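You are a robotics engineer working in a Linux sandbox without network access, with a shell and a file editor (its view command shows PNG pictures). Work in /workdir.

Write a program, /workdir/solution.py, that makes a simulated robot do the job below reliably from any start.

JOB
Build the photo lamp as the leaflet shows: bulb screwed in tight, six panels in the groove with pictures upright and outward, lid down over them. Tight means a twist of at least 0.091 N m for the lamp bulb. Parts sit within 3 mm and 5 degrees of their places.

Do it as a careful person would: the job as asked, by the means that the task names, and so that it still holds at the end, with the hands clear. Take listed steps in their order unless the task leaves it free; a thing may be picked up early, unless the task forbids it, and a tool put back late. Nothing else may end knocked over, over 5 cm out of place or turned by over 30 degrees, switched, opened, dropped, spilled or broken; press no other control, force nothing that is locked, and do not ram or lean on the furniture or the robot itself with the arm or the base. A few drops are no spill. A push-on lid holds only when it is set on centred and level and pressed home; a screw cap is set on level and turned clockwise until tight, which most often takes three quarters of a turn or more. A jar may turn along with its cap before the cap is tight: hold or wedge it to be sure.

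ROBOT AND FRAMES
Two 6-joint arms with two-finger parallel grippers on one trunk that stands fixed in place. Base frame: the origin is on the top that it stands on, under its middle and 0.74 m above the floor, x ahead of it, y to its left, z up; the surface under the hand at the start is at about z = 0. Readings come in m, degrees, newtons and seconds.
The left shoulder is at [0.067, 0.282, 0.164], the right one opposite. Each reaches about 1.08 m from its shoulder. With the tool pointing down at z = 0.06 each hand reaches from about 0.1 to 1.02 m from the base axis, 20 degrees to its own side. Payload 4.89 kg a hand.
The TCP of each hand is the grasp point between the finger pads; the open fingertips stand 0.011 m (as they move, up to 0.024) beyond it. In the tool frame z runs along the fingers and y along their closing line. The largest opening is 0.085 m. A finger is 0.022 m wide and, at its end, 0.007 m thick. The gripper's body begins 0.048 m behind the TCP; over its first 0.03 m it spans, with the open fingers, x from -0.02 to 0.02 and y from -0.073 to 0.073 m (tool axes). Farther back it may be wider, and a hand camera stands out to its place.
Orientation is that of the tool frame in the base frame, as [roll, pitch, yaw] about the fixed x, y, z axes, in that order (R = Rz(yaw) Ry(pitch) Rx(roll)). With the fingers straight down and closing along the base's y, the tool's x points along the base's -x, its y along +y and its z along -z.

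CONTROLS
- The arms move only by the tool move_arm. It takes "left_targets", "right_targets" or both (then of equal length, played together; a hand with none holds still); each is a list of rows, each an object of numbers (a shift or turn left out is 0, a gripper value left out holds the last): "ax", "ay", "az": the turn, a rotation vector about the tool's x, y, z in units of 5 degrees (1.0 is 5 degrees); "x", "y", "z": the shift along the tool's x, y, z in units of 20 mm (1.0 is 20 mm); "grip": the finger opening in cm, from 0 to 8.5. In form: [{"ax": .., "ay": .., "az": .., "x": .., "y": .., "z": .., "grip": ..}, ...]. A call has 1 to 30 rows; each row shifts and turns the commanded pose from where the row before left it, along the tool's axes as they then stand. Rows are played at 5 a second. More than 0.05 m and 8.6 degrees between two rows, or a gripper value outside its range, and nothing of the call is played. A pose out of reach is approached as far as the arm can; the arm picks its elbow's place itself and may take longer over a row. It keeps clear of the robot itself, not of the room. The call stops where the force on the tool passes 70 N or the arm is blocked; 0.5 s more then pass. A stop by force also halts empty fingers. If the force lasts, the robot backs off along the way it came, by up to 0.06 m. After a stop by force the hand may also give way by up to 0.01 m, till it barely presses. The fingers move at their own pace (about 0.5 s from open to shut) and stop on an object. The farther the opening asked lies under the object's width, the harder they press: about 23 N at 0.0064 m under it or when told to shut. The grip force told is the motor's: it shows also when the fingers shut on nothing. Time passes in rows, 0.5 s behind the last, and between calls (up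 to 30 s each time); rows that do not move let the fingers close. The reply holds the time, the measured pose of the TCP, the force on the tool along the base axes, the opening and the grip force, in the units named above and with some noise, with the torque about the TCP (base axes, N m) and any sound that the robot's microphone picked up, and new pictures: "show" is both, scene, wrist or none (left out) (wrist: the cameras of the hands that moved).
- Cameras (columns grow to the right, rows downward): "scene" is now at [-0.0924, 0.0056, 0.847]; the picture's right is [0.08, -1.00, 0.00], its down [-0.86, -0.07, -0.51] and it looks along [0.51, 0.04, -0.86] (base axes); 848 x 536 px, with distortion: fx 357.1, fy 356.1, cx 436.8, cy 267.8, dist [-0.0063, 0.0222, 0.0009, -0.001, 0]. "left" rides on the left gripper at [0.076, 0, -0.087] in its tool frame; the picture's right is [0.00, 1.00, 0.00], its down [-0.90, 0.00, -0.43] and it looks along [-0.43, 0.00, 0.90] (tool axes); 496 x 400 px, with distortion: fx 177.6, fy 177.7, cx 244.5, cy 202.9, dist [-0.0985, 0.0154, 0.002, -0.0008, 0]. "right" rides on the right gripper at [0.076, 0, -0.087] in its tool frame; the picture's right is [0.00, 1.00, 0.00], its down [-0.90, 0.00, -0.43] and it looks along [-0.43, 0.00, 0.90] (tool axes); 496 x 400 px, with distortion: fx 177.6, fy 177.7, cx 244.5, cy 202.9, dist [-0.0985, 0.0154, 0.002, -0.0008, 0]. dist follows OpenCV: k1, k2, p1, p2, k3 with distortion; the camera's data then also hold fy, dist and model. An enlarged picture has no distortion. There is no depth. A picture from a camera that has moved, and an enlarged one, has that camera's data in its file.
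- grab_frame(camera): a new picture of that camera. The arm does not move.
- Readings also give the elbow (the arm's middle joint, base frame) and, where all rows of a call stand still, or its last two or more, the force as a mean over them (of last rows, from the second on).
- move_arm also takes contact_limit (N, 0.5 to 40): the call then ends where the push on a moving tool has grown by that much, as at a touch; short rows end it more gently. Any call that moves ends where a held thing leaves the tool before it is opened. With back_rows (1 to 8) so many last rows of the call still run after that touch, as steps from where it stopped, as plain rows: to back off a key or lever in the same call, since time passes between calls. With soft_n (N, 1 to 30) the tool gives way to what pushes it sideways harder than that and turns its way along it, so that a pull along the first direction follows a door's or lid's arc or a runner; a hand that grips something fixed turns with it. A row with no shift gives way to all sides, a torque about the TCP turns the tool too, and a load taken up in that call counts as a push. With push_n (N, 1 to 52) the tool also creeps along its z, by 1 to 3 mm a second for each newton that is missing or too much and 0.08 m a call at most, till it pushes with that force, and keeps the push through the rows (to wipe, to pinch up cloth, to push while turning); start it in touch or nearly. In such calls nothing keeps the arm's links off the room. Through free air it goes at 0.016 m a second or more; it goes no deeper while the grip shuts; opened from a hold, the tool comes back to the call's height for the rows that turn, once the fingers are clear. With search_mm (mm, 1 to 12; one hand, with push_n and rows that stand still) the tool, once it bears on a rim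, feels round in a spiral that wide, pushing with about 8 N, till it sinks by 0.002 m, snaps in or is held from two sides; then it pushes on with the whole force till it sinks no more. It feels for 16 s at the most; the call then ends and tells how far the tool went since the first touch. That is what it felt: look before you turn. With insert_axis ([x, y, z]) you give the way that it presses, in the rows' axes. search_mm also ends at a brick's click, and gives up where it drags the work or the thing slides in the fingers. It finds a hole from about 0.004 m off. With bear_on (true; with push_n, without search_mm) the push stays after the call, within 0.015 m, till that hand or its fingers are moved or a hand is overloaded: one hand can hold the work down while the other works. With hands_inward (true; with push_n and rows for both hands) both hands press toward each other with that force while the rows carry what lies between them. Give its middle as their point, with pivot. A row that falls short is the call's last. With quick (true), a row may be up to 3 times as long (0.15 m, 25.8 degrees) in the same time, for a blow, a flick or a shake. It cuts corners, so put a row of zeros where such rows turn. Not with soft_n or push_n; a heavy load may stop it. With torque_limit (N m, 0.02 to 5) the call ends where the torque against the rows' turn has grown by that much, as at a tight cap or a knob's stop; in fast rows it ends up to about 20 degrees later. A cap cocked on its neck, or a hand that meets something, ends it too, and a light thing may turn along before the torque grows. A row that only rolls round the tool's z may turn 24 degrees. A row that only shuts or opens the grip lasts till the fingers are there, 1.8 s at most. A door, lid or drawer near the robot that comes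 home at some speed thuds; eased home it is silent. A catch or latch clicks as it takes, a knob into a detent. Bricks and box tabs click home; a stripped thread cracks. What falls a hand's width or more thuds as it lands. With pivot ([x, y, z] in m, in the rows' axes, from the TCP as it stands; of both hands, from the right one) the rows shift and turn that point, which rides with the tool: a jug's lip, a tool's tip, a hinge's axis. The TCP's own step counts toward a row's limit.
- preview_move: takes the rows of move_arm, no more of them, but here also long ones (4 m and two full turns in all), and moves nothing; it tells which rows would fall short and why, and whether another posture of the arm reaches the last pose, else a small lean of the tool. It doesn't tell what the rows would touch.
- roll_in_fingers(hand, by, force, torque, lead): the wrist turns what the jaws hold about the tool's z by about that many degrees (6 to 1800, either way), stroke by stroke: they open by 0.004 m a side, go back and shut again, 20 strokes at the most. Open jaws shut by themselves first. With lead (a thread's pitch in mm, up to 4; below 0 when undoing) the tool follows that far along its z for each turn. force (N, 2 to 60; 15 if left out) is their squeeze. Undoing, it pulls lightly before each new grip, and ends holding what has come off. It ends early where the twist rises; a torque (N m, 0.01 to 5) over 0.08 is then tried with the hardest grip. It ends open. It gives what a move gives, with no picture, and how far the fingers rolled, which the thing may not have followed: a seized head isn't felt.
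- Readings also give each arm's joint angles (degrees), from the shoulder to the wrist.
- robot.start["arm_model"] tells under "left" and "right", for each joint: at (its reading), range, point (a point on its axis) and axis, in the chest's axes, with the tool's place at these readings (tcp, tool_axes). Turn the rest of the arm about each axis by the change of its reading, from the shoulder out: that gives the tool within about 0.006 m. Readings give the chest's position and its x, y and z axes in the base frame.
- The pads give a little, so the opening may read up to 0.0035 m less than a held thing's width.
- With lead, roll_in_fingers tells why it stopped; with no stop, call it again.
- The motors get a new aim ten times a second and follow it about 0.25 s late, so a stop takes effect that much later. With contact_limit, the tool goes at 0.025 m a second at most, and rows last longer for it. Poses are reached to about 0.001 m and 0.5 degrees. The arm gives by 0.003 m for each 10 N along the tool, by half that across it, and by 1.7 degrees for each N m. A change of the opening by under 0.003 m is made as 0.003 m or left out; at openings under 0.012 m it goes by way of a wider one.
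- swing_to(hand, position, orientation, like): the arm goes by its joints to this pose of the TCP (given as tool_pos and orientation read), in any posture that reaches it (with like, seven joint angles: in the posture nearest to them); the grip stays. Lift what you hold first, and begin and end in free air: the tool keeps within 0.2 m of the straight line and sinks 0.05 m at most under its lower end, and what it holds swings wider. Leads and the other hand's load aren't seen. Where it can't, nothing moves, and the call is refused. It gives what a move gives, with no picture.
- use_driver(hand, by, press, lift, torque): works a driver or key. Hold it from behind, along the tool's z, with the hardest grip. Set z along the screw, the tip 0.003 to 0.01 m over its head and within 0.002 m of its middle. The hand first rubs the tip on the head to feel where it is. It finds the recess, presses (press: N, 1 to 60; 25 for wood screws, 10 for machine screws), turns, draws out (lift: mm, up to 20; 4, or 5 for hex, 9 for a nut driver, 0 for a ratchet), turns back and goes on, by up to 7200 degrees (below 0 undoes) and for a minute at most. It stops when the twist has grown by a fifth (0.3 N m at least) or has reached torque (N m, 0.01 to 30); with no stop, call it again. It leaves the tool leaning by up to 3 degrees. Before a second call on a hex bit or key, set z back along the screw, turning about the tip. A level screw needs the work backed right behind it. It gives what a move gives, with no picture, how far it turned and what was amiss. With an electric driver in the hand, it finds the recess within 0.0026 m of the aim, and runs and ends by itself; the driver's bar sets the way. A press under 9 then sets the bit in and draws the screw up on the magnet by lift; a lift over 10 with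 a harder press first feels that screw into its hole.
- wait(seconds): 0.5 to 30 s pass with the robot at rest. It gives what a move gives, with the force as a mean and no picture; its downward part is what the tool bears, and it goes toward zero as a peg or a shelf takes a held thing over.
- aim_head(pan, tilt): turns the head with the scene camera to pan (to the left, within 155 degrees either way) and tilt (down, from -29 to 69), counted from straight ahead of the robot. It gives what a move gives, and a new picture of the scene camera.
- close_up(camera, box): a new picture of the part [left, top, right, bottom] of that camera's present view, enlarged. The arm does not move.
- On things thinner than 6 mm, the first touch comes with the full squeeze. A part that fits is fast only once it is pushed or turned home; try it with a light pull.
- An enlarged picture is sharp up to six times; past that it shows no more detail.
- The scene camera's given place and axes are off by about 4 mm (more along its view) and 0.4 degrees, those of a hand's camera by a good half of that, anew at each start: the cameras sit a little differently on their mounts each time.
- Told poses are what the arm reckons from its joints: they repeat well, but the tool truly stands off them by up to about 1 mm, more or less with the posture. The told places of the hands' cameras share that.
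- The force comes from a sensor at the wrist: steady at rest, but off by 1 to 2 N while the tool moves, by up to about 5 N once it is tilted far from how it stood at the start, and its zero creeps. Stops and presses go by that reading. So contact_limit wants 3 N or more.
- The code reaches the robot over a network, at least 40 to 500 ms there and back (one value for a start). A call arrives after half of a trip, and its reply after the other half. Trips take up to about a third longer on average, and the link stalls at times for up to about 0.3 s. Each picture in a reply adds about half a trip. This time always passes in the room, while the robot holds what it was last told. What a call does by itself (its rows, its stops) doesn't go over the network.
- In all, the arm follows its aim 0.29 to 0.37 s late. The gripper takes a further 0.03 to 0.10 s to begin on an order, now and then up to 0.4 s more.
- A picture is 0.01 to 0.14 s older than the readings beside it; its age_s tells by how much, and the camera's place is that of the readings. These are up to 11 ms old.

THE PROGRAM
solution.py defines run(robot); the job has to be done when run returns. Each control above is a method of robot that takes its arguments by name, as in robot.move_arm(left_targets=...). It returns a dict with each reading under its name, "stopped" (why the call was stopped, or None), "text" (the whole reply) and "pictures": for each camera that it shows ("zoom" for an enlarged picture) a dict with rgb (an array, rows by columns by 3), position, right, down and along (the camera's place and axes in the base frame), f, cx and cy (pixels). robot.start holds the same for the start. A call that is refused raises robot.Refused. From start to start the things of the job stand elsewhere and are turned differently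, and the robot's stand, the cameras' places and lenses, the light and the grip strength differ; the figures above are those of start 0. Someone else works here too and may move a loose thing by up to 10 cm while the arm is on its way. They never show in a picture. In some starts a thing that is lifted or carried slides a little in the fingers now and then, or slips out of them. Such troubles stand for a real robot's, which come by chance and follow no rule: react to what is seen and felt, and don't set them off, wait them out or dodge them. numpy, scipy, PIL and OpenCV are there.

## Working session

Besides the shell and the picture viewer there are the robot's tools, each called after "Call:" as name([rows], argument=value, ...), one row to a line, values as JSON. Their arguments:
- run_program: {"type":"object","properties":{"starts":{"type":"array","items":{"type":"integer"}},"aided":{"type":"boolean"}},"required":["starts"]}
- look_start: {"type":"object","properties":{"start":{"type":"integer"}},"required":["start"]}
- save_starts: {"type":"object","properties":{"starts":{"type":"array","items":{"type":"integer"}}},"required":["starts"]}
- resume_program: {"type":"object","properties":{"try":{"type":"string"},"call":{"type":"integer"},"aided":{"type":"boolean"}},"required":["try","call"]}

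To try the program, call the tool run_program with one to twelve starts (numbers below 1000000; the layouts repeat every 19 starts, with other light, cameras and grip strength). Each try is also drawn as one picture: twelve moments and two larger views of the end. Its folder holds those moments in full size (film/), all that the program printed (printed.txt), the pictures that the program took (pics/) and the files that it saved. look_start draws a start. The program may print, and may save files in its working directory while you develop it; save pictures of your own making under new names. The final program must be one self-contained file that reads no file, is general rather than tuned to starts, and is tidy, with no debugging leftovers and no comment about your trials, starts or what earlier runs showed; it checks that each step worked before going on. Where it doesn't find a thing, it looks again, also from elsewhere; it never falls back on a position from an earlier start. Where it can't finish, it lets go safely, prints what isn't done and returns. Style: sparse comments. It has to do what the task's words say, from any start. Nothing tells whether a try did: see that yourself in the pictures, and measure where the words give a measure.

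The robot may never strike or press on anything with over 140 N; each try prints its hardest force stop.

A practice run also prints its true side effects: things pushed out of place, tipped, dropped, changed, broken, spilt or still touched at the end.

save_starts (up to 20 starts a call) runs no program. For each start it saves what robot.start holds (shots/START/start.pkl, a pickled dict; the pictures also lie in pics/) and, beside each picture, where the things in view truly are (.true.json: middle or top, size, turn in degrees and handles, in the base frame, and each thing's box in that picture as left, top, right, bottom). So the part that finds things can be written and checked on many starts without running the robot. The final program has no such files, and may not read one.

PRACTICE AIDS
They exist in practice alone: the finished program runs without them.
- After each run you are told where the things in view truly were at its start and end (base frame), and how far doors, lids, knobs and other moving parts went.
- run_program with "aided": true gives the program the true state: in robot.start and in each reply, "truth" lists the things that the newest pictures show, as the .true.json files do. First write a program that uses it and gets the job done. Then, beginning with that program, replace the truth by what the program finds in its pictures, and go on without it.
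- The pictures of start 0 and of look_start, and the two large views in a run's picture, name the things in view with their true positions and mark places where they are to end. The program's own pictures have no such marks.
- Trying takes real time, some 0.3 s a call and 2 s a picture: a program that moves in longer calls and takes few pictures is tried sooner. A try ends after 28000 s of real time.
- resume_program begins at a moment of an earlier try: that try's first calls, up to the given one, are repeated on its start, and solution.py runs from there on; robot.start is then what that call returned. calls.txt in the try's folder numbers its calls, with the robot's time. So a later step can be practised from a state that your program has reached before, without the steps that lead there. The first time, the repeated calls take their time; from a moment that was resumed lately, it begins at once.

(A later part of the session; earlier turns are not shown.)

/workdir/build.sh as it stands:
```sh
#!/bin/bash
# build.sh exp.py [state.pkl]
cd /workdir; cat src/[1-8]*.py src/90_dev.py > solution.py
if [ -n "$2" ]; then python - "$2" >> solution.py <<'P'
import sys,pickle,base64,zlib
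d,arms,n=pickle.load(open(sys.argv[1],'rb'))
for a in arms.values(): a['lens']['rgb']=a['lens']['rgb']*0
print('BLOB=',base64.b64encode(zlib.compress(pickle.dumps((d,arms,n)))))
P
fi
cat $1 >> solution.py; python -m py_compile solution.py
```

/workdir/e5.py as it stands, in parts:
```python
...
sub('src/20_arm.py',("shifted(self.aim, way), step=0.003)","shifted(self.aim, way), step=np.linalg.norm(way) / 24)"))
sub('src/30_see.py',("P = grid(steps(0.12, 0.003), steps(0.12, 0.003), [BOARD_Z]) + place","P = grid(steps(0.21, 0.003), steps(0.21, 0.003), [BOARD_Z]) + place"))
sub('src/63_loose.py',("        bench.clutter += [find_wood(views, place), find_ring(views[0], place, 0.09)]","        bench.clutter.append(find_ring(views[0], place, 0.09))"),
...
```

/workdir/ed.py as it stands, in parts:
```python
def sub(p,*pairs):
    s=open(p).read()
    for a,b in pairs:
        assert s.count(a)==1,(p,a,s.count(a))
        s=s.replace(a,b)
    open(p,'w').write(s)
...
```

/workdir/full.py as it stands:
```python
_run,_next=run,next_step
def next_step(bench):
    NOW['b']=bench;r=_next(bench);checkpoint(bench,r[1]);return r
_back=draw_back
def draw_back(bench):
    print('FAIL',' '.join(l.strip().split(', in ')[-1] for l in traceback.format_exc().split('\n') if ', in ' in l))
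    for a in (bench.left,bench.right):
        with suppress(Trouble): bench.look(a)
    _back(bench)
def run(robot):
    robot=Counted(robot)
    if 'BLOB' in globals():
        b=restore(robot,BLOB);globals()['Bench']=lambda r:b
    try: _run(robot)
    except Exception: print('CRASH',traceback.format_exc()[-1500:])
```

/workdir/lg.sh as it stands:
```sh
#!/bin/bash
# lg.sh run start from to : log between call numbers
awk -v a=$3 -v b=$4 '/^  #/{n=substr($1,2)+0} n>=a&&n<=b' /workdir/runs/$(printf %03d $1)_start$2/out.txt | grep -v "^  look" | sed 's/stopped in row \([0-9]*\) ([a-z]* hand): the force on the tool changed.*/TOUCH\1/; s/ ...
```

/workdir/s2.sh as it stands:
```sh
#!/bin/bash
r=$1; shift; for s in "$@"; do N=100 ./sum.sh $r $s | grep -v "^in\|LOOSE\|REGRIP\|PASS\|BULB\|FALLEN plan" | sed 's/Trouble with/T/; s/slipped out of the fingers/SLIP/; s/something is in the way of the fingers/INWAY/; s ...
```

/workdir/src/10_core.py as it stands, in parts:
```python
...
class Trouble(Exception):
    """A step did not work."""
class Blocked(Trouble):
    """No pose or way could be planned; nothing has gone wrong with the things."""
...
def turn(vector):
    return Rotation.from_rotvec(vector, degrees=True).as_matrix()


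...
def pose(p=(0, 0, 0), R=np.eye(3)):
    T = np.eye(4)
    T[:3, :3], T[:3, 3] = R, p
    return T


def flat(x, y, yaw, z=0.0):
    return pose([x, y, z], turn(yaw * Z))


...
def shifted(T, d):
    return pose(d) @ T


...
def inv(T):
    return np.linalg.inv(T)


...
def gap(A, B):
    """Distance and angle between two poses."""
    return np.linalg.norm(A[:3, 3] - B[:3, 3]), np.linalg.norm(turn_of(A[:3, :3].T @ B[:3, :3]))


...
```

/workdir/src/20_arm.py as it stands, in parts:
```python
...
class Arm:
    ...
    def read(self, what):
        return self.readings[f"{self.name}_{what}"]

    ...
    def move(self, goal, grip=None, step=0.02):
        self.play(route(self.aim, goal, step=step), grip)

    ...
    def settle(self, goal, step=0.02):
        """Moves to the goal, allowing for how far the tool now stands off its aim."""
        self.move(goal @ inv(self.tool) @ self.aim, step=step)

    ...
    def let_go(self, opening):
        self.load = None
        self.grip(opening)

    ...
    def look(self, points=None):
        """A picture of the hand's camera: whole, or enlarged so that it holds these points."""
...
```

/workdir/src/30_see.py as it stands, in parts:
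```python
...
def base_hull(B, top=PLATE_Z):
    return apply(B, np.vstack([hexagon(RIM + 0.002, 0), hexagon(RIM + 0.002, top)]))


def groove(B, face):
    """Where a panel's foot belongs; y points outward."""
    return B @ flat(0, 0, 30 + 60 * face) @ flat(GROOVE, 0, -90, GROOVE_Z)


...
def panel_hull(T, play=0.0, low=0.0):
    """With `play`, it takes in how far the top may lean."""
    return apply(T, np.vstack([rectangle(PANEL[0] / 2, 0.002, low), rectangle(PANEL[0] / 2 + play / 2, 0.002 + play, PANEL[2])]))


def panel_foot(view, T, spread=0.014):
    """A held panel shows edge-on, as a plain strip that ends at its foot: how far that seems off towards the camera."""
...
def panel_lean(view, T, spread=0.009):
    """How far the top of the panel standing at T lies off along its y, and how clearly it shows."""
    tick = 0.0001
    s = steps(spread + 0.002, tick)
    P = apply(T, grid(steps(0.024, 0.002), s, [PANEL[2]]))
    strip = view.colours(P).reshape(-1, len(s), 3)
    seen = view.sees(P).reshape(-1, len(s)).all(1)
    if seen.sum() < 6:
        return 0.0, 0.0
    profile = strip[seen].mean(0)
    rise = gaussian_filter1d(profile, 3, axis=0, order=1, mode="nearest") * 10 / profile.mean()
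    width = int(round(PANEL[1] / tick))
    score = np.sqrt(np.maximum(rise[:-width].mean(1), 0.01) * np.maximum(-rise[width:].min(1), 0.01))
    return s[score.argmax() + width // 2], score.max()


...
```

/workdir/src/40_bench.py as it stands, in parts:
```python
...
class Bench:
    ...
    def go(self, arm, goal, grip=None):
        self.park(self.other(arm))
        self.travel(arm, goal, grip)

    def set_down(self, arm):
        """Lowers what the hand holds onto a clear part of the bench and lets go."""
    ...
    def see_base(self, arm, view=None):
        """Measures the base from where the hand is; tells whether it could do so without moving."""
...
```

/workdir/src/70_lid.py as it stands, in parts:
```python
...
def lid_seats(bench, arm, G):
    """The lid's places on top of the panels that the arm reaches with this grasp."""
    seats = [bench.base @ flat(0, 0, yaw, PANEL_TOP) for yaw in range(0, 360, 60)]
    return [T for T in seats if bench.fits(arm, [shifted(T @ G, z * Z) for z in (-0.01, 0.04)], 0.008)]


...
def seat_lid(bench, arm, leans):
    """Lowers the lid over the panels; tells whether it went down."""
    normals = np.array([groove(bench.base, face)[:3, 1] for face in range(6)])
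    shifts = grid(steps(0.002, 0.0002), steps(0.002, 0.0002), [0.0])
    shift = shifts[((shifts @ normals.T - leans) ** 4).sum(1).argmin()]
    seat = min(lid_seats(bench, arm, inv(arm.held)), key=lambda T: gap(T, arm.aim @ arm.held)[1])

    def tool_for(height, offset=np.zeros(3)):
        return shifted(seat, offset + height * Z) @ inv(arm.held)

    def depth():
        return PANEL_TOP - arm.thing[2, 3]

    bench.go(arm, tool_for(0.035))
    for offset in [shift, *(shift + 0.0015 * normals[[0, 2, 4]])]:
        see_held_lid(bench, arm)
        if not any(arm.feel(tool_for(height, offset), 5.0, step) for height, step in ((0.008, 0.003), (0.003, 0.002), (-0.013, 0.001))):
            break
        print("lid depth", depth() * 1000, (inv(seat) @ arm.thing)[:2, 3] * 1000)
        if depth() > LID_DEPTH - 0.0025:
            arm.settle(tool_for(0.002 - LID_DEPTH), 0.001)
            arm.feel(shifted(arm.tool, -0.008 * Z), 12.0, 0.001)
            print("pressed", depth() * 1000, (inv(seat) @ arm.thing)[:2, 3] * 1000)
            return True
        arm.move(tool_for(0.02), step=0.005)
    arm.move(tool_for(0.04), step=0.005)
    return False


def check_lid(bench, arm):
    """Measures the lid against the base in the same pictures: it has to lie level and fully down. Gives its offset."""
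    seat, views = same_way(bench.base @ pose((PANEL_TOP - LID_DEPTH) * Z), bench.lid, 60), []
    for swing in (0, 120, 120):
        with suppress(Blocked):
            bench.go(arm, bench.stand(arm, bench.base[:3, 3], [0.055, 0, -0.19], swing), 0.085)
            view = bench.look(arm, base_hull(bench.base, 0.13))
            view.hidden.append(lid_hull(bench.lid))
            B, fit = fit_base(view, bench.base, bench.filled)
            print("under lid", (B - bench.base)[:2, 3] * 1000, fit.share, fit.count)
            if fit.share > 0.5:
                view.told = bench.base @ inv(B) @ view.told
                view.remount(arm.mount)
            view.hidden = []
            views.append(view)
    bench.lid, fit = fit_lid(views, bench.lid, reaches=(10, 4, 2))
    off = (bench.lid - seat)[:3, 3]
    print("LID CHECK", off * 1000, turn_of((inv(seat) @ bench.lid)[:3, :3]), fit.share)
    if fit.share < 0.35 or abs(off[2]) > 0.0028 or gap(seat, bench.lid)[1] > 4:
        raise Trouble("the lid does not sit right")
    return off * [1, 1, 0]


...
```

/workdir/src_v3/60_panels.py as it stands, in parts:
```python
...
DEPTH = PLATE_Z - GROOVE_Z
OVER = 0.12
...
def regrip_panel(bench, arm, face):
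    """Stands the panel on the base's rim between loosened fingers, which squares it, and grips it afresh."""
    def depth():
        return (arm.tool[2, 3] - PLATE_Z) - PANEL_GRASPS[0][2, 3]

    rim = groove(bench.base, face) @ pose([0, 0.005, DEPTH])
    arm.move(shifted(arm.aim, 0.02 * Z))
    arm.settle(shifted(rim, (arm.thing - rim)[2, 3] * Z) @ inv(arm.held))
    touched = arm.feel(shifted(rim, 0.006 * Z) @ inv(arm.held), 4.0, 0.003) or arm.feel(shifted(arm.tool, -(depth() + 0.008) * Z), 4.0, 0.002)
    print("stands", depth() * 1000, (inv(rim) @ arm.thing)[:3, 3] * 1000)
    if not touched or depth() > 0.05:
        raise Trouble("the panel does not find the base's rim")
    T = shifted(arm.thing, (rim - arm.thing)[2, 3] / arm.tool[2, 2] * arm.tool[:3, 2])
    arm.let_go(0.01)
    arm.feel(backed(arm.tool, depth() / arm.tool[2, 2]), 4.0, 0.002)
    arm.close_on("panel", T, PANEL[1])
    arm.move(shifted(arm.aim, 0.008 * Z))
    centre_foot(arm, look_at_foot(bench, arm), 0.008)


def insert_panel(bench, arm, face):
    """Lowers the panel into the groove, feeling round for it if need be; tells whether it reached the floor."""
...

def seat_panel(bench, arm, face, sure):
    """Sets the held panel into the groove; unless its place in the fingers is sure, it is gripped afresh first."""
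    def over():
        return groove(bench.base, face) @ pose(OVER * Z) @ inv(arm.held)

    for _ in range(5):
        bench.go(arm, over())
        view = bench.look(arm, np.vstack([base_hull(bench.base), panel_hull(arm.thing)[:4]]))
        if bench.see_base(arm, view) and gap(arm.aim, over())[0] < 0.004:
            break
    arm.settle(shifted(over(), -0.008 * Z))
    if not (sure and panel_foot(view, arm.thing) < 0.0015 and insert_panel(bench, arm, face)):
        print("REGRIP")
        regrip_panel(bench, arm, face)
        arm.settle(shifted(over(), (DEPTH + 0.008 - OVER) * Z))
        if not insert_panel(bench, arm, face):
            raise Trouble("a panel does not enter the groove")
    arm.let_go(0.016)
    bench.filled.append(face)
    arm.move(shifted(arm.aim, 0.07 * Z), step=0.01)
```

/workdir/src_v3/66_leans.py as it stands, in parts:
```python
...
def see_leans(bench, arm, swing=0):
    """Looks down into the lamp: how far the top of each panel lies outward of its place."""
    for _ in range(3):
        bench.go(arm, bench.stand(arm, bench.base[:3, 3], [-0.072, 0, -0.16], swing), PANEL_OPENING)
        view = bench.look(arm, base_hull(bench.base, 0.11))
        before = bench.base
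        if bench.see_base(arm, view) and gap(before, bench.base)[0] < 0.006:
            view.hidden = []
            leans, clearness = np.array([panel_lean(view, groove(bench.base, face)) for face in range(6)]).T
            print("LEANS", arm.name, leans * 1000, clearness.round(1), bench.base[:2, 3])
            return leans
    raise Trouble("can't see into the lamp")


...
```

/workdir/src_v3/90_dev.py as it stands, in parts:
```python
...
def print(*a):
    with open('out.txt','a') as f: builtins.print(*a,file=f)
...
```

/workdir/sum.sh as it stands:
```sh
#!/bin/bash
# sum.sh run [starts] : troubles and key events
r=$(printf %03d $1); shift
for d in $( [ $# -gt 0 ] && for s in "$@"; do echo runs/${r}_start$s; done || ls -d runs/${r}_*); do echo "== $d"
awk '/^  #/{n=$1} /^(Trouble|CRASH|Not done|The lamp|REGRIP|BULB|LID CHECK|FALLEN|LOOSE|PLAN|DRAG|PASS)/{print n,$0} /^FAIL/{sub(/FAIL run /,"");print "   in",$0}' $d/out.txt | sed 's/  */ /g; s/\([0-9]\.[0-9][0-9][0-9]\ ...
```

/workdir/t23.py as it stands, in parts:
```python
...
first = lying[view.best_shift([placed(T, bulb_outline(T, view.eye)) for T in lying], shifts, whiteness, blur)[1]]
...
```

```bash
cd /workdir && cp -r src src_v4 && python - <<'P'
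from ed import *
s=open('src/60_panels.py').read()
i=s.index('def seat_panel(')
s=s[:i]+'''def hover_over_groove(bench, arm, face):
    """Brings the held panel over its groove and measures the base from there; gives the picture."""
    def over():
        return groove(bench.base, face) @ pose(OVER * Z) @ inv(arm.held)

    for _ in range(5):
        bench.go(arm, over())
        view = bench.look(arm, np.vstack([base_hull(bench.base), panel_hull(arm.thing)[:4]]))
        if bench.see_base(arm, view) and gap(arm.aim, over())[0] < 0.004:
            return view
    raise Trouble("the base does not stay in place")


def seat_panel(bench, arm, face, sure):
    """Sets the held panel into the groove; unless its place in the fingers is sure, it is gripped afresh first."""
    def lower_to(height):
        arm.settle(groove(bench.base, face) @ pose(height * Z) @ inv(arm.held))

    for _ in range(2):
        view = hover_over_groove(bench, arm, face)
        if sure and panel_foot(view, arm.thing) < 0.0015:
            lower_to(OVER - 0.008)
        else:
            print("REGRIP")
            regrip_panel(bench, arm, face)
            lower_to(DEPTH + 0.008)
        if insert_panel(bench, arm, face):
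            arm.let_go(0.016)
            bench.filled.append(face)
            return arm.move(shifted(arm.aim, 0.07 * Z), step=0.01)
        sure = False
        arm.move(shifted(arm.aim, 0.03 * Z), step=0.01)
    raise Trouble("a panel does not enter the groove")


'''
s=s.replace('''    arm.move(shifted(arm.aim, 0.02 * Z))
    arm.settle(shifted(rim,''','''    arm.settle(shifted(rim,''')
open('src/60_panels.py','w').write(s)
sub('src/70_lid.py',('''    seat = min(lid_seats(bench, arm, inv(arm.held)), key=lambda T: gap(T, arm.aim @ arm.held)[1])
''','''    seat = min(lid_seats(bench, arm, inv(arm.held)), key=lambda T: gap(T, arm.aim @ arm.held)[1], default=None)
    if seat is None:
        bench.set_down(arm)
        raise Trouble("the lid can't be set on as it is held")
'''),('''            views.append(view)
    bench.lid, fit''','''            views.append(view)
    if not views:
        raise Blocked("can't look at the lid")
    bench.lid, fit'''))
sub('src/66_leans.py',('''            leans, clearness = np.array([panel_lean(view, groove(bench.base, face)) for face in range(6)]).T
            print("LEANS", arm.name, leans * 1000, clearness.round(1), bench.base[:2, 3])
            return leans
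''','''            leans = np.array([panel_lean(view, groove(bench.base, face)) for face in range(6)])
            print("LEANS", arm.name, leans * 1000, bench.base[:2, 3])
            return leans
'''))
sub('src/30_see.py',('''lies off along its y, and how clearly it shows."""''','''lies off along its y."""'''),
('''        return 0.0, 0.0
''','''        return 0.0
'''),('''    return s[score.argmax() + width // 2], score.max()''','''    return s[score.argmax() + width // 2]'''))
P
grep -n "print(\|show(" src/[1-8]*.py | cut -c1-150
```

```text
src/20_arm.py:272:        print("held", self.load, (inv(self.thing) @ T)[:3, 3] * 1000, turn_of((inv(self.thing) @ T)[:3, :3]), fit.share, fit.count)
src/30_see.py:222:    print("sideways", fit.x, fit.share, fit.count)
src/30_see.py:343:        print("reading", round(score, 2), round(shift @ T[:3, 2] * 1000, 1), unit(apply(inv(T @ face), view.eye))[2].round(2))
src/30_see.py:370:    print("lid vote", z, score, T[:3, 3])
src/30_see.py:478:    print("ring", score, shift)
src/40_bench.py:205:        print("base", (B - before)[:2, 3] * 1000, heading(B[:3, 0]), fit.share, fit.count)
src/40_bench.py:227:        print("board", D[:2, 3], heading(D[:3, 0]), fit.share, fit.count)
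src/40_bench.py:258:                print("calibrated", arm.name, mount, base[:3, 3], heading(base[:3, 0]), miss)
src/50_bulb.py:38:        print("bulb guesses", [(round(s, 2), T[:3, 3]) for s, T in guesses])
src/50_bulb.py:43:            print("bulb near", spot, score, T[:3, 3], T[:3, 2])
src/50_bulb.py:67:    print("BULB", arm.name, kind, angle(-Z, (squared(bench.bulb) @ G)[:3, 2]))
src/50_bulb.py:74:        print("bulb fit", fit.x, fit.share, apply(bench.bulb, 0.033 * Z), bench.bulb[:3, 2])
src/50_bulb.py:150:    print("tip", off * 1000)
src/50_bulb.py:169:    print("twists", twists)
src/50_bulb.py:200:        print("turned", bench.turned, firm)
src/60_panels.py:73:    print("held panel", off * 1000)
src/60_panels.py:87:    print("stands", depth() * 1000, (inv(rim) @ arm.thing)[:3, 3] * 1000)
src/60_panels.py:107:    print("foot", foot() * 1000)
src/60_panels.py:110:    print("foot after", foot() * 1000)
src/60_panels.py:113:        print("foot searched", foot() * 1000)
src/60_panels.py:140:            print("REGRIP")
src/63_loose.py:44:    for T, fit, _ in results: print("LOOSE", cover, middle_of(T), T[:3, 1], T[:3, 2], fit.share, fit.count)
src/63_loose.py:62:            print("search", place, len(views), cover, middle_of(T))
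src/63_loose.py:127:    print("loose grasp", (inv(grasp) @ arm.tool)[:3, 3] * 1000, arm.read("wrist_force"))
src/63_loose.py:154:            print("DRAG", arm.name, way, tilt, yaw)
src/63_loose.py:160:            show(arm, "wiped")
src/63_loose.py:173:                print("PLAN", plan[0].name, plan[2], (inv(T) @ plan[1])[:3, 3], plan[1][:3, 2], known, margin)
src/63_loose.py:238:    print("PASS", taker.name, G[:3, 3], G[:3, 2])
src/63_loose.py:269:    print("PANEL", face, arm.name, k, turn_of(G[:3, :3]))
src/66_leans.py:12:            print("LEANS", arm.name, leans * 1000, bench.base[:2, 3])
src/66_leans.py:35:        print("nudged", face, lean * 1000, ((inv(groove(bench.base, face)) @ arm.tool)[1, 3] + side * play) * 1000)
src/70_lid.py:43:        print("lid", fit.x, fit.share, T[:3, 3], T[:3, 2])
src/70_lid.py:85:        print("lid depth", depth() * 1000, (inv(seat) @ arm.thing)[:2, 3] * 1000)
src/70_lid.py:89:            print("pressed", depth() * 1000, (inv(seat) @ arm.thing)[:2, 3] * 1000)
src/70_lid.py:105:            print("under lid", (B - bench.base)[:2, 3] * 1000, fit.share, fit.count)
src/70_lid.py:115:    print("LID CHECK", off * 1000, turn_of((inv(seat) @ bench.lid)[:3, :3]), fit.share)
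src/80_run.py:41:            print(f"Trouble with {name}: {trouble}")
src/80_run.py:46:                print(f"Not done: {name}, and all that follows it in the leaflet.")
src/80_run.py:54:        print("The lamp is built.")
```

```bash
cd /workdir && grep -H "has moved\|does not stay\|can't find" runs/0[23]*/out.txt | cut -c1-120 | sort | uniq -c; python - <<'P'
import glob,re,numpy as np
for f in sorted(glob.glob('runs/0[23]*_*/out.txt')):
    if int(f[5:8])<27: continue
    boards=[];n=0
    for l in open(f):
        if l.startswith('  #'): n=l.split()[0]
        if l.startswith('base ['):
            a=np.array(re.findall(r'\[([^\]]*)\]',l)[0].split(),float)
            t=l.split(']')[1].split()
            if np.hypot(*a)>12 and float(t[1])>.55: print(f,n,l.strip())
        if l.startswith('board ['):
            a=np.array(re.findall(r'\[([^\]]*)\]',l)[0].split(),float)
            t=l.split(']')[1].split()
            if float(t[1])<.45 or (boards and np.hypot(*(a-boards[-1]))>.012): print(f,n,l.strip())
            boards.append(a)
P
```

```text
      1 runs/021_start1/out.txt:FAIL run fit_the_bulb pick_bulb locate_bulb <run_path>.Trouble: can't find the bulb
      1 runs/021_start2/out.txt:FAIL run fit_the_bulb pick_bulb locate_bulb <run_path>.Trouble: can't find the bulb
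      1 runs/028_start12/out.txt:Trouble with the bulb: the bulb has moved
      7 runs/029_start39/out.txt:Trouble with the bulb: can't find the bulb
      6 runs/030_start53/out.txt:Trouble with the lid: can't find the lid
      5 runs/031_start44/out.txt:Trouble with the lid: the lid has moved
      1 runs/031_start52/out.txt:Trouble with the bulb: the bulb has moved
      1 runs/031_start55/out.txt:Trouble with the bulb: the bulb has moved
      2 runs/031_start57/out.txt:Trouble with the lid: the lid has moved
     10 runs/032_start62/out.txt:Trouble with the bulb: can't find the bulb
     12 runs/035_start62/out.txt:Trouble with panel 6 of 6: can't find the missing panel
      1 runs/035_start66/out.txt:Trouble with the bulb: the bulb has moved
runs/030_start44/out.txt #127 board [0.3001 0.2027] 1.9980298468489026 0.4090909090909091 45
runs/031_start44/out.txt #126 board [0.2996 0.2019] 1.7456092867361226 0.40707964601769914 46
runs/035_start70/out.txt #129 board [0.277  0.1673] 3.562201967405642 0.42016806722689076 50
```

```bash
cd /workdir && grep -h "^tip" runs/02[7-9]*/out.txt runs/03*/out.txt | tr -d '[]' | awk '{print $4}' | sort -n | awk '{a[NR]=$1} END{print NR; for(i=1;i<=6;i++) printf "%s ",a[i]; print ""; print a[int(NR/2)]; for(i=NR-8;i<=NR;i++) printf "%s ",a[i]}'; echo; grep -h -B12 -A3 "has moved" runs/028_start12/out.txt runs/035_start66/out.txt | grep -v "^  look" | cut -c1-150 | head -40
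```

```text
65
-8.0624 -7.8258 -7.7262 -2.8872 -2.2936 -1.7753 
0.1513
1.5415 1.545 1.6652 1.6891 1.8929 2.1644 2.6782 4.467 5.6079 
  #33 go r t 67.4 [0.3303, -0.2004, 0.3498] err [0.  0.1 0. ] [-0.  -0.3  0.1] F [-0.1, 0.0, 0.8] T -0.01 w 0.0851 0.1  
bulb guesses [(0.86, array([ 0.3265, -0.1932,  0.0067])), (0.29, array([ 0.2642, -0.1291,  0.0099])), (0.21, array([ 0.4646, -0.2931,  0.0102])), (0.1
bulb near [ 0.2923 -0.214   0.0065] 0.8340786688909636 [ 0.3247 -0.1937  0.0235] [-0.8574 -0.5142  0.0225]
BULB right neck 0.0
  #38 go r t 77.3 [0.3056, -0.2053, 0.1372] err [-0.1  0.2 -0.4] [-0.1 -0.1 -0.1] F [-0.2, -0.5, 1.1] T -0.01 w 0.0851 0.0  
bulb fit [ 0.0015  0.0004  0.0001  0.2028 -0.5598] 0.8709677419354839 [ 0.2965 -0.2111  0.0227] [-0.8589 -0.511   0.0323]
  #41 go r t 80.6 [0.3054, -0.2064, 0.0903] err [-0.5 -0.3 -0.8] [-0.2  0.  -0. ] F [-0.4, 0.2, 0.5] T 0.0 w 0.0851 0.0  
bulb fit [ 0.0001  0.     -0.0001  0.0124 -0.502 ] 0.43548387096774194 [ 0.2965 -0.2111  0.0227] [-0.8588 -0.5107  0.041 ]
Trouble with the bulb: the bulb has moved
FAIL run fit_the_bulb pick_bulb
--
bulb guesses [(0.87, array([ 0.363 , -0.2546,  0.0077])), (0.17, array([ 0.2631, -0.1955,  0.01  ])), (0.16, array([ 0.4158, -0.2453,  0.0101])), (0.1
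bulb near [ 0.323  -0.2566  0.0077] 0.8512869815436738 [ 0.3597 -0.2523  0.0238] [-0.9992 -0.0395  0.0082]
ring 0.22880234361461463 [ 0.306  -0.2546  0.    ]
BULB right neck 0.0
  #38 go r t 69.4 [0.3371, -0.2532, 0.1374] err [-0.3 -0.3 -0.1] [-0.1  0.   0. ] F [0.3, 0.1, 0.1] T 0.01 w 0.0853 0.2  
bulb fit [-0.      0.0017  0.0002  0.1207  0.5041] 0.967741935483871 [ 0.3266 -0.2553  0.0241] [-0.9993 -0.0374 -0.0006]
  #41 go r t 72.4 [0.3372, -0.2547, 0.0925] err [-0.8 -0.1  0.1] [-0.1 -0.1 -0.1] F [-0.7, -0.4, 0.4] T 0.02 w 0.0853 0.1  
bulb fit [ 0.0001 -0.0001 -0.     -0.1384  0.4669] 0.4435483870967742 [ 0.3266 -0.2552  0.024 ] [-0.9992 -0.0398 -0.0088]
Trouble with the bulb: the bulb has moved
FAIL run fit_the_bulb pick_bulb
```

```bash
cd /workdir && for f in $(grep -l "^tip.* -[78]\.[0-9]*\]" runs/02[7-9]*/out.txt runs/03*/out.txt); do echo == $f; grep -n "^held bulb\|^tip\|^BULB\|^Trouble with the bulb\|^FALLEN (" $f | cut -c1-140; grep -A7 "^tip" $f | grep -v "^  look" | tail -6 | cut -c1-160; done
```

```text
== runs/028_start3/out.txt
33:BULB right neck 0.0
48:held bulb [-0.6967 -0.9643 -1.9384] 0.6721311475409836 41
56:held bulb [ 0.8153 -0.6377  0.0251] 0.6081081081081081 45
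62:held bulb [-2.3351  0.008  -8.1747] 0.5416666666666666 26
66:tip [-0.6185 -0.9738 -7.7262]
67:Trouble with the bulb: the bulb does not enter the socket
77:held bulb [-1.4355  0.1911  0.3879] 0.3404255319148936 16
81:tip [-0.3071 -0.3761 -8.0624]
136:FALLEN ('panel', 0) [0.2423 0.1791 0.1972]
292:FALLEN ('panel', 2) [0.2452 0.1781 0.1952]
424:FALLEN ('panel', 4) [ 0.2597 -0.0379  0.172 ]
  #85 go l t 128.3 [0.2981, -0.0772, 0.0961] err [ 0.2 -0.   1.1] [ 0.   0.1 -0. ] F [-4.9, 1.4, 3.6] T 0.01 w 0.0257 27.0  
  #86 go l t 135.0 [0.2979, -0.0778, 0.0945] err [-0.1 -0.2  1.4] [0.  0.2 0.1] F [-0.7, 1.5, 5.6] T 0.03 w 0.0257 26.6  
  #87 grip l t 136.6 [0.2979, -0.0778, 0.0944] err [-0.1 -0.2  1.3] [0.  0.2 0.1] F [0.0, 0.3, 0.4] T 0.01 w 0.0394 0.1  
  #88 go l t 138.2 [0.2977, -0.0784, 0.1371] err [ 0.5  0.6 -1. ] [0.  0.2 0.1] F [-0.7, -0.8, -1.1] T 0.0 w 0.0394 0.2  
  #89 go l t 144.8 [0.2985, -0.0765, 0.1346] err [0.4 0.8 0.4] [-0.1  0.4  0.2] F [-0.8, -1.1, -0.1] T 0.01 w 0.0394 0.1  
base [ 0.0201 -0.0829] -18.72252699282963 0.9206349206349206 174
== runs/032_start62/out.txt
35:BULB right neck 0.0
44:Trouble with the bulb: something is in the way of the fingers at the bulb
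55:BULB right ends 0.0
71:held bulb [-3.1763  0.0357 -2.151 ] [-0.1181  2.9547  0.    ] 0.43617021276595747 41
82:held bulb [  0.3083  -0.6815 -11.2726] [-0.6399 -2.5238  0.    ] 0.48333333333333334 29
93:held bulb [ -0.3047   1.5908 -12.1268] [1.6629 0.5653 0.    ] 0.6847826086956522 63
101:tip [ 0.3209 -0.3107 -7.8258]
330:Trouble with the bulb: the bulb is not in its socket
356:Trouble with the bulb: can't find the bulb
381:Trouble with the bulb: can't find the bulb
408:Trouble with the bulb: can't find the bulb
434:Trouble with the bulb: can't find the bulb
462:Trouble with the bulb: can't find the bulb
486:Trouble with the bulb: can't find the bulb
514:Trouble with the bulb: can't find the bulb
540:Trouble with the bulb: can't find the bulb
566:Trouble with the bulb: can't find the bulb
588:Trouble with the bulb: can't find the bulb
  #104 go r t 170.4 [0.2846, -0.0312, 0.1007] err [0. 0. 1.] [-0. -0. -0.] F [-0.6, -0.5, 3.3] T -0.02 w 0.0258 27.6  
  #105 go r t 180.0 [0.2819, -0.0319, 0.1005] err [-0.2  0.1  2.7] [ 0.  -0.2 -0.3] F [-1.2, -2.2, 10.8] T 0.0 w 0.0258 27.4  
  #106 grip r t 181.6 [0.2818, -0.0319, 0.1005] err [-0.3  0.1  2.7] [ 0.1 -0.2 -0.4] F [0.2, 0.1, 0.3] T -0.03 w 0.0394 0.0  
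  #107 go r t 183.0 [0.2797, -0.0326, 0.1418] err [-1.  -0.6 -1. ] [ 0.1 -0.2 -0.4] F [0.0, 0.1, 0.0] T -0.04 w 0.0394 0.1  
  #109 go r t 190.9 [0.2833, -0.0324, 0.1328] err [-0.3 -0.1 -1.5] [ 0.2  0.1 -0.4] F [0.0, 0.5, 0.2] T 0.0 w 0.0394 0.0  
base [0.0068 0.4086] -21.118545274214235 0.8864864864864865 164
```

```bash
cd /workdir && cat > moved.py <<'P'
MOVE={}
_send0=Arm.send
def displace(b,name,r):
    T=getattr(b,name)
    others=[(b.base,.075),(b.board,.11),(b.lid,.075)]
    own={'base':.075,'board':.11,'lid':.075}[name]
    for _ in range(500):
        d=r.uniform(.02,.1)*turn(r.uniform(0,360)*Z)@X
        p=T[:3,3]+d
        if .2<p[0]<.36 and abs(p[1])<.5 and all(O is T or O is None or np.linalg.norm((O[:3,3]-p)[:2])>own+q-.01 for O,q in others): break
    else: d=d*0
    setattr(b,name,shifted(T,d)@flat(0,0,r.uniform(-20,20)));print('FALLEN moved',name,d.round(3))
def send(self,rows,**o):
    b=NOW.get('b')
    if not MOVE:
        r=MOVE['rng']=np.random.default_rng(int(self.robot.start['pictures']['scene']['rgb'].sum())%100000)
        MOVE.update(base1=r.integers(0,8),base2=r.integers(0,3),board=r.integers(0,3),lid=r.integers(0,2),base3=int(r.integers(0,3)))
    r=MOVE['rng']
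    def tick(key,name):
        MOVE[key]-=1
        if MOVE[key]==-1: displace(b,name,r)
    res=_send0(self,rows,**o)
    import sys
    stack=[];f=sys._getframe()
    while f: stack.append(f.f_code.co_name);f=f.f_back
    if 'calibrate' in stack: tick('base1','base')
    if 'start_thread' in stack and 'travel' in stack: tick('base2','base')
    if 'hover_over_board' in stack and 'travel' in stack: tick('board','board')
    if 'hover_over_groove' in stack and 'travel' in stack: tick('base3','base')
    if 'pick_lid' in stack and 'travel' in stack and b.lid is not None: tick('lid','lid')
    return res
Arm.send=send
P
cat full.py >> moved.py; ./build.sh moved.py
```

```text
(no output)
```

Call:
run_program(starts=[81,82,83,84])

```text
start 81: the program ran to its end; ended at 806 s after 431 calls; force stops 0; side effects: none; picture: runs/040_start81/film.png
truly, at the start (base frame, m): photo lamp base middle [0.284, -0.032, 0.02], turned -21.0 degrees; photo panel middle [0.187, 0.225, 0.054], turned -90.0 degrees; photo panel middle [0.24, 0.225, 0.054], turned -90.0 degrees; photo panel middle [0.297, 0.225, 0.054], turned -90.0 degrees; photo panel middle [0.187, 0.125, 0.054], turned -90.0 degrees; photo panel middle [0.24, 0.125, 0.054], turned -90.0 degrees; photo panel middle [0.297, 0.125, 0.054], turned -90.0 degrees; photo lamp lid middle [0.283, -0.308, 0.026], turned -21.0 degrees; lamp bulb middle [0.222, -0.172, 0.022], turned -7.0 degrees; photo lamp leaflet middle [0.508, -0.052, 0.133], turned -87.0 degrees; folded cleaning cloth middle [0.89, 0.36, 0.13], turned 180.0 degrees
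truly, at the end (base frame, m): photo lamp base middle [0.285, -0.029, 0.02], turned -21.0 degrees; photo panel middle [0.304, 0.023, 0.057], turned 159.0 degrees; photo panel middle [0.249, 0.014, 0.057], turned -141.0 degrees; photo panel middle [0.23, -0.038, 0.057], turned -81.0 degrees; photo panel middle [0.34, -0.02, 0.057], turned 99.0 degrees; photo panel middle [0.32, -0.074, 0.057], turned 39.0 degrees; photo panel middle [0.265, -0.082, 0.057], turned -21.0 degrees; photo lamp lid middle [0.286, -0.03, 0.111], turned -21.0 degrees; lamp bulb middle [0.285, -0.029, 0.06], turned 83.0 degrees; photo lamp leaflet middle [0.508, -0.052, 0.133], turned -87.0 degrees

start 82: the program ran to its end; ended at 1330 s after 627 calls; force stops 0; side effects: none; picture: runs/040_start82/film.png
truly, at the start (base frame, m): photo lamp base middle [0.29, -0.003, 0.02], turned -88.0 degrees; photo panel middle [0.242, 0.25, 0.054], turned -88.0 degrees; photo panel middle [0.295, 0.251, 0.054], turned -88.0 degrees; photo panel middle [0.352, 0.253, 0.054], turned -88.0 degrees; photo panel middle [0.246, 0.15, 0.054], turned -88.0 degrees; photo panel middle [0.298, 0.151, 0.054], turned -88.0 degrees; photo panel middle [0.356, 0.153, 0.054], turned -88.0 degrees; photo lamp lid middle [0.243, -0.31, 0.024], turned -123.0 degrees; lamp bulb middle [0.284, -0.19, 0.022], turned -113.0 degrees; photo lamp leaflet middle [0.578, -0.023, 0.133], turned -96.0 degrees; folded cleaning cloth middle [0.94, 0.41, 0.13], turned 180.0 degrees; lid board middle [0.314, -0.233, 0.012], turned -96.0 degrees; panel board middle [0.297, 0.201, 0.012], turned -88.0 degrees
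truly, at the end (base frame, m): photo lamp base middle [0.286, 0.0, 0.02], turned -91.0 degrees; photo panel middle [0.343, -0.001, 0.057], turned 89.0 degrees; photo panel middle [0.315, 0.048, 0.057], turned 149.0 degrees; photo panel middle [0.259, 0.049, 0.057], turned -151.0 degrees; photo panel middle [0.315, -0.049, 0.057], turned 30.0 degrees; photo panel middle [0.259, -0.048, 0.057], turned -31.0 degrees; photo panel middle [0.231, 0.001, 0.057], turned -91.0 degrees; photo lamp lid middle [0.287, 0.0, 0.111], turned -151.0 degrees; lamp bulb middle [0.286, 0.0, 0.06], turned 103.0 degrees

start 83: the program ran to its end; ended at 1196 s after 649 calls; force stops 0; side effects: none; picture: runs/040_start83/film.png
truly, at the start (base frame, m): photo lamp base middle [0.302, -0.086, 0.02], turned -134.0 degrees; photo panel middle [0.234, 0.18, 0.054], turned -87.0 degrees; photo panel middle [0.287, 0.183, 0.054], turned -87.0 degrees; photo panel middle [0.344, 0.186, 0.054], turned -87.0 degrees; photo panel middle [0.24, 0.08, 0.054], turned -87.0 degrees; photo panel middle [0.293, 0.083, 0.054], turned -87.0 degrees; photo panel middle [0.35, 0.087, 0.054], turned -87.0 degrees; photo lamp lid middle [0.325, -0.369, 0.026], turned 85.0 degrees; lamp bulb middle [0.342, -0.225, 0.022], turned 140.0 degrees; photo lamp leaflet middle [0.539, -0.033, 0.133], turned -88.0 degrees; lid board middle [0.284, -0.314, 0.012], turned -99.0 degrees; panel board middle [0.29, 0.133, 0.012], turned -87.0 degrees
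truly, at the end (base frame, m): photo lamp base middle [0.302, -0.086, 0.02], turned -135.0 degrees; photo panel middle [0.341, -0.126, 0.057], turned 45.0 degrees; photo panel middle [0.356, -0.071, 0.057], turned 105.0 degrees; photo panel middle [0.316, -0.032, 0.057], turned 165.0 degrees; photo panel middle [0.288, -0.14, 0.057], turned -15.0 degrees; photo panel middle [0.248, -0.101, 0.057], turned -75.0 degrees; photo panel middle [0.261, -0.047, 0.057], turned -135.0 degrees; photo lamp lid middle [0.302, -0.085, 0.111], turned 105.0 degrees; lamp bulb middle [0.302, -0.086, 0.06], turned 54.0 degrees; photo lamp leaflet middle [0.539, -0.033, 0.133], turned -88.0 degrees

start 84: the program ran to its end; ended at 1247 s after 670 calls; force stops 0; side effects: none; picture: runs/040_start84/film.png
truly, at the start (base frame, m): photo lamp base middle [0.339, -0.134, 0.02], turned -7.0 degrees; photo panel middle [0.217, 0.112, 0.054], turned -80.0 degrees; photo panel middle [0.269, 0.121, 0.054], turned -80.0 degrees; photo panel middle [0.326, 0.131, 0.054], turned -80.0 degrees; photo panel middle [0.235, 0.013, 0.054], turned -80.0 degrees; photo panel middle [0.287, 0.023, 0.054], turned -80.0 degrees; photo panel middle [0.343, 0.033, 0.054], turned -80.0 degrees; photo lamp lid middle [0.298, -0.474, 0.026], turned -52.0 degrees; lamp bulb middle [0.278, -0.333, 0.022], turned -129.0 degrees; photo lamp leaflet middle [0.571, -0.18, 0.133], turned -97.0 degrees; folded cleaning cloth middle [0.94, 0.26, 0.13], turned 180.0 degrees; panel board middle [0.278, 0.072, 0.012], turned -80.0 degrees; lid board middle [0.308, -0.407, 0.012], turned -70.0 degrees
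truly, at the end (base frame, m): photo lamp base middle [0.336, -0.133, 0.02], turned -8.0 degrees; photo panel middle [0.344, -0.078, 0.057], turned 172.0 degrees; photo panel middle [0.292, -0.099, 0.057], turned -128.0 degrees; photo panel middle [0.284, -0.154, 0.057], turned -68.0 degrees; photo panel middle [0.389, -0.113, 0.057], turned 112.0 degrees; photo panel middle [0.381, -0.168, 0.057], turned 52.0 degrees; photo panel middle [0.329, -0.189, 0.057], turned -8.0 degrees; photo lamp lid middle [0.337, -0.133, 0.111], turned -68.0 degrees; lamp bulb middle [0.336, -0.133, 0.06], turned 83.0 degrees; photo lamp leaflet middle [0.571, -0.18, 0.133], turned -97.0 degrees
```

```bash
cd /workdir && ./s2.sh 40 81 82 83 84; grep -h "^FAIL" runs/040_start8[234]/out.txt
```

```text
== runs/040_start81
#16 FALLEN moved base [-0.038 -0. 0. ]
#74 FALLEN moved base [ 0.048 -0.043 0. ]
#145 FALLEN moved board [0.045 0.012 0. ]
#159 FALLEN moved base [-0.058 -0.041 0. ]
#363 FALLEN moved lid [0.023 0.031 0. ]
#366 T the lid: the lid has moved
#412 LID CHECK [0.913 1.436 1.281] 0.725
#428 LID CHECK [ 1.202 -0.747 1.233] 0.752
#431 The lamp is built.
== runs/040_start82
#20 FALLEN moved base [ 0.043 -0.005 0. ]
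#61 FALLEN moved base [0.022 0.005 0. ]
#143 T panel 1 of 6: the panel SLIP
#166 PLAN left 0.004 False 0.001
#203 FALLEN moved base [0.048 0.021 0. ]
#235 T panel 2 of 6: the panel SLIP
#258 PLAN left 0.004 False 0.001
#309 FALLEN moved board [0.042 0.074 0. ]
#366 T panel 5 of 6: the panel SLIP
#388 PLAN right 0.059 True 0.001
#529 FALLEN moved lid [0.053 0.026 0. ]
#532 T the lid: the right arm fell short of its aim
#624 LID CHECK [1.095 0.152 0.770] 0.677
#627 The lamp is built.
== runs/040_start83
#7 FALLEN moved base [0.053 0.042 0. ]
#75 FALLEN moved base [-0.002 0.03 0. ]
#168 T panel 2 of 6: the panel SLIP
#192 PLAN right 0.059 False 0.001
#260 FALLEN moved base [0.031 0.019 0. ]
#285 FALLEN moved board [0.01 0.069 0. ]
#504 FALLEN moved lid [-0.021 0.005 0. ]
#507 T the lid: the lid has moved
#646 LID CHECK [0.802 0.841 1.276] 0.827
#649 The lamp is built.
== runs/040_start84
#4 FALLEN moved base [-0.072 0.013 0. ]
#85 FALLEN moved base [-0.014 -0.031 0. ]
#171 FALLEN moved board [-0.04 -0.045 0. ]
#205 FALLEN moved base [-0.067 -0.027 0. ]
#253 T panel 3 of 6: a panel does not enter the groove
#337 T panel 5 of 6: the panel SLIP
#359 PLAN right 0.059 False 0.001
#538 FALLEN moved lid [ 0.056 -0.013 0. ]
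#541 T the lid: the lid has moved
#589 T the lid: the lid SLIP
#667 LID CHECK [0.954 0.361 0.935] 0.769
#670 The lamp is built.
FAIL run fit_a_panel pick_panel play follow follow check_hold
FAIL run fit_a_panel pick_panel play follow follow check_hold
FAIL run fit_a_panel pick_panel move play follow follow check_hold
FAIL run fit_the_lid pick_lid go travel play follow follow
FAIL run fit_a_panel pick_panel play follow follow check_hold
FAIL run fit_the_lid pick_lid
FAIL run fit_a_panel seat_panel
FAIL run fit_a_panel pick_panel move play follow follow check_hold
FAIL run fit_the_lid pick_lid
FAIL run fit_the_lid pick_lid play follow follow check_hold
```

```bash
cd /workdir && ./lg.sh 40 84 228 275 150 | grep -v "^ #.* go\|^reading" | head -60; echo; grep -n "^LEANS\|^nudged\|^lid depth\|^pressed\|CHECKPOINT" runs/040_start83/out.txt | cut -c1-130 | tail -50
```

```text
foot [0.1312 -0.9099 13.1671]
foot after [0.3653 -0.7285 11.3665]
foot searched [0.9086 2.3195 7.775]
base [-1.4696 1.2104] -8.1424 0.8433 140
REGRIP
stands -0.6420 [-0.793 0.2154 0.1194]
 #241 grip l [0.2878,-0.0951,0.087] err [-0.5 0.4 -0.1] [-0.1 0.1 -0.] F [-0.7,0.1,0.5] T -0.01 w 0.0101 0.1 
 #243 grip l [0.2879,-0.095,0.0878] err [-0.4 0.5 -0.] [0. 0. 0.] F [-0.4,0.0,0.3] T -0.01 w 0.0039 16.9 
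held panel 14.0
foot [0.4163 -0.3316 13.4948]
foot after [0.3191 -0.5361 12.1953]
foot searched [-1.8798 -1.1817 8.4025]
Trouble with panel 3 of 6: a panel does not enter the groove
FAIL run fit_a_panel seat_panel
CHECKPOINT 258 panel 3 of 6
held panel [-21.2097 0.6969 3.1746] [0.3823 4.2711 -0.1237] 0.7341 58
PASS right [0. 0.01 0.018] [0. -1. 0.]
held panel [0.2855 0.3751 1.1858] [0.2526 0.2141 0.3887] 0.9873 78
 #274 grip r [0.3191,-0.087,0.1575] err [-1.6 -1.9 -0.1] [-0.3 0.3 0.6] F [-0.2,-1.4,-1.6] T -0.05 w 0.0591 20.7 
 #275 grip r [0.3192,-0.087,0.1575] err [-1.5 -1.9 -0.1] [-0.3 0.3 0.6] F [-0.7,-1.5,-1.8] T -0.08 w 0.0591 20.9 

1:CHECKPOINT 0 finding the parts
34:CHECKPOINT 40 the bulb
141:CHECKPOINT 141 panel 1 of 6
166:CHECKPOINT 161 panel 2 of 6
181:CHECKPOINT 174 panel 2 of 6
302:CHECKPOINT 285 panel 3 of 6
333:CHECKPOINT 312 panel 4 of 6
369:CHECKPOINT 342 panel 5 of 6
427:CHECKPOINT 391 panel 6 of 6
463:CHECKPOINT 421 the lid
472:LEANS right [ 4.4  2.8 -2.2 -4.6  0.2  0. ] [ 0.3033 -0.085 ]
478:nudged 3 -4.6 1.433796830537251
488:nudged 2 -2.2 1.425011839077159
498:nudged 1 2.8 -0.7328949169789073
506:nudged 0 4.4 -0.40025303699096904
512:LEANS right [ 4.9 -1.8  1.7  2.6  0.2  0.2] [ 0.3031 -0.0855]
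520:nudged 1 -1.8000000000000003 0.2774973211456949
530:nudged 3 2.6000000000000005 -1.7193634010650576
538:nudged 0 4.8999999999999995 -0.9574074868767685
544:LEANS right [-1.8  2.9  1.8 -1.8  0.4  0.4] [ 0.3032 -0.0853]
552:nudged 1 2.9000000000000004 -0.8407284909584672
558:LEANS right [-1.9 -0.1  1.7 -2.1  0.2  0.2] [ 0.3031 -0.0856]
562:LEANS right [-2.3 -0.2  1.9 -1.8  0.3  0. ] [ 0.3032 -0.0849]
573:CHECKPOINT 515 the lid
581:LEANS right [-2.  -0.2  1.7 -2.   0.2  0.2] [ 0.3032 -0.0855]
589:nudged 0 -2.0 1.0577000475413407
599:nudged 3 -2.0 0.6608933937727463
609:nudged 2 1.7000000000000002 -0.8905698315860161
615:LEANS right [ 2.8 -0.4 -3.1  2.   0.1  0.1] [ 0.3035 -0.0852]
623:nudged 2 -3.1000000000000005 1.3219840912496865
633:nudged 3 2.0 -1.50538428639678
643:nudged 0 2.8 -1.0665713058038846
649:LEANS right [-0.1 -0.3  2.1 -2.   0.2  0.2] [ 0.3031 -0.0854]
657:nudged 3 -2.0 1.074928637733605
667:nudged 2 2.1 -2.3780904247211883
673:LEANS right [-0.3 -0.4 -2.9  0.2  0.1  0.1] [ 0.3034 -0.0852]
681:nudged 2 -2.9000000000000004 0.9831143146013382
687:LEANS right [-0.1 -0.4  1.8  0.2  0.2  0.3] [ 0.303  -0.0851]
691:LEANS right [-0.1 -0.2  2.1  0.5  0.5  0.3] [ 0.3032 -0.085 ]
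710:lid depth 7.137672090847355 [-0.5613  1.4166]
713:pressed 7.139487160368205 [0.5627 0.1228]
```

```bash
cd /workdir && ./lg.sh 40 84 205 250 170 | head -70
```

```text
 #205 go l [0.2445,0.1158,0.1957] err [0.5 0.2 -1.1] [0.3 -0.1 -0.4] F [0.5,0.3,-0.4] T -0.01 w 0.0039 17.1 
sideways [0.0006 -0.4761] 0.6666 40
held panel 10.0851
FALLEN moved base [-0.067 -0.027 0.]
 #208 go l [0.2934,-0.1002,0.2332] err [-0.7 0.1 -1.8] [0.4 -0.3 -0.2] F [-0.3,0.2,0.1] T -0.02 w 0.0039 17.6 
base [0.9375 -0.8045] -10.5668 0.0177 3
base [5.1956 -14.7669] -4.8284 0.0128 2
 #211 go l [0.3292,-0.1999,0.3474] err [-1.1 -0.2 -2.1] [0.1 -0.3 -0.2] F [-0.5,0.4,-0.6] T -0.01 w 0.0039 17.2 
base [65.7412 26.0834] -7.8999 0.9761 123
 #214 go l [0.2924,-0.1009,0.2358] err [-0. 0.6 0.4] [0.1 0. 0.1] F [-0.4,0.3,-0.2] T -0.01 w 0.0039 16.7 
base [1.8735 1.2729] -8.0876 0.9024 148
REGRIP
 #217 go l [0.2911,-0.097,0.2359] err [0.3 0.2 0.5] [0.3 -0. 0.3] F [-0.5,-0.3,0.2] T -0.02 w 0.0039 17.7 
 #219 go l [0.2903,-0.0965,0.1344] err [0.1 0.4 1.8] [0.4 -0. 0.] F [-0.2,-0.2,0.3] T -0.01 w 0.0039 17.0 
 #220 go l [0.2904,-0.0968,0.1309] err [0. 0. 0.] [0. 0. 0.] F [-0.5,-0.3,0.8] T -0.01 w 0.0039 17.1 TOUCH4
stands 43.5381 [0.1772 0.0902 3.8328]
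 #221 grip l [0.2898,-0.0964,0.1308] err [-0.6 0.4 -0.1] [-0.1 0.1 -0.] F [-0.5,-0.2,0.6] T -0.01 w 0.0101 0.1 
 #222 go l [0.2895,-0.0964,0.0867] err [-0.5 0. -0.8] [0. 0. 0.] F [-0.6,-0.4,0.7] T -0.01 w 0.0101 0.1 
 #223 grip l [0.2895,-0.0964,0.0866] err [-0.5 0. -0.9] [0. 0. 0.] F [-0.4,-0.5,0.8] T 0.0 w 0.0039 16.9 
 #224 go l [0.2896,-0.0961,0.0946] err [-0.4 0.3 -0.9] [0. 0. 0.] F [-0.4,0.3,-0.2] T -0.01 w 0.0039 17.6 
held panel 14.0
 #227 go l [0.2938,-0.0997,0.0948] err [-0.6 0.4 -0.9] [0.2 -0. -0.2] F [-0.5,0.1,-0.2] T 0.0 w 0.0039 17.4 
 #228 go l [0.2939,-0.0996,0.0946] err [-0.7 0.7 -0.2] [-0.1 0.2 0.] F [-0.1,0.4,-0.2] T -0.02 w 0.0039 17.3 
 #229 go l [0.2938,-0.0997,0.0904] err [-0.9 0.8 -0.8] [0.1 0.2 -0.2] F [-0.3,-0.3,0.0] T -0.01 w 0.0039 17.7 
 #230 go l [0.2947,-0.1,0.0881] err [-0.1 0.6 -1.1] [-0.2 0.1 -0.1] F [-1.0,-0.3,0.2] T 0.0 w 0.0039 17.6 
foot [0.1312 -0.9099 13.1671]
 #231 go l [0.2947,-0.0997,0.0863] err [0. 0. 0.] [0. 0. 0.] F [-0.5,-0.1,1.2] T 0.01 w 0.0039 17.5 TOUCH6
foot after [0.3653 -0.7285 11.3665]
foot searched [0.9086 2.3195 7.775]
 #233 go l [0.291,-0.0944,0.1105] err [-0.8 2. -2.2] [0.8 0.7 -0.] F [-0.6,-0.3,-0.5] T -0.01 w 0.0039 17.4 
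 #234 go l [0.293,-0.0999,0.1949] err [-1.1 0.1 -0.] [0.2 -0. -0.1] F [-0.6,0.1,0.0] T -0.03 w 0.0039 17.3 
base [-1.4696 1.2104] -8.1424 0.8433 140
REGRIP
 #237 go l [0.2895,-0.0959,0.1949] err [-0.2 -0.3 -0.] [0.3 -0.2 -0.2] F [-0.4,-0.1,-0.3] T -0.01 w 0.0039 17.5 
 #239 go l [0.2881,-0.0952,0.0929] err [-0.7 -0.1 -0.1] [-0. 0.2 0.1] F [-0.7,-0.3,0.6] T -0.01 w 0.0039 17.2 
 #240 go l [0.2883,-0.0955,0.0871] err [0. 0. 0.] [0. 0. 0.] F [-0.8,0.0,0.7] T -0.01 w 0.0039 17.3 TOUCH6
stands -0.6420 [-0.793 0.2154 0.1194]
 #241 grip l [0.2878,-0.0951,0.087] err [-0.5 0.4 -0.1] [-0.1 0.1 -0.] F [-0.7,0.1,0.5] T -0.01 w 0.0101 0.1 
 #242 go l [0.2879,-0.095,0.0878] err [-0.4 0.5 -0.] [0. 0. 0.] F [-0.3,0.1,0.3] T -0.01 w 0.0101 0.1 
 #243 grip l [0.2879,-0.095,0.0878] err [-0.4 0.5 -0.] [0. 0. 0.] F [-0.4,0.0,0.3] T -0.01 w 0.0039 16.9 
 #244 go l [0.2879,-0.0949,0.0956] err [-0.4 0.6 -0.2] [0. 0. 0.] F [0.1,0.1,-0.1] T -0.01 w 0.0039 16.7 
held panel 14.0
 #247 go l [0.292,-0.0984,0.0956] err [-0.4 0.2 -0.4] [0. 0.1 -0.2] F [-0.4,0.0,-0.3] T -0.02 w 0.0039 17.4 
 #248 go l [0.292,-0.0984,0.0953] err [-0.4 -0.2 0.] [0. 0.3 0.1] F [-0.5,-0.1,-0.5] T -0.01 w 0.0039 16.8 
 #249 go l [0.2921,-0.0977,0.0915] err [-0.4 0.2 -0.3] [0.3 -0.1 -0.1] F [-0.6,-0.3,-0.1] T -0.01 w 0.0039 17.1 
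 #250 go l [0.2925,-0.0976,0.0893] err [0.1 0.6 -0.3] [-0. -0.1 -0.2] F [-0.4,-0.3,-0.2] T -0.01 w 0.0039 17.6 
foot [0.4163 -0.3316 13.4948]
```

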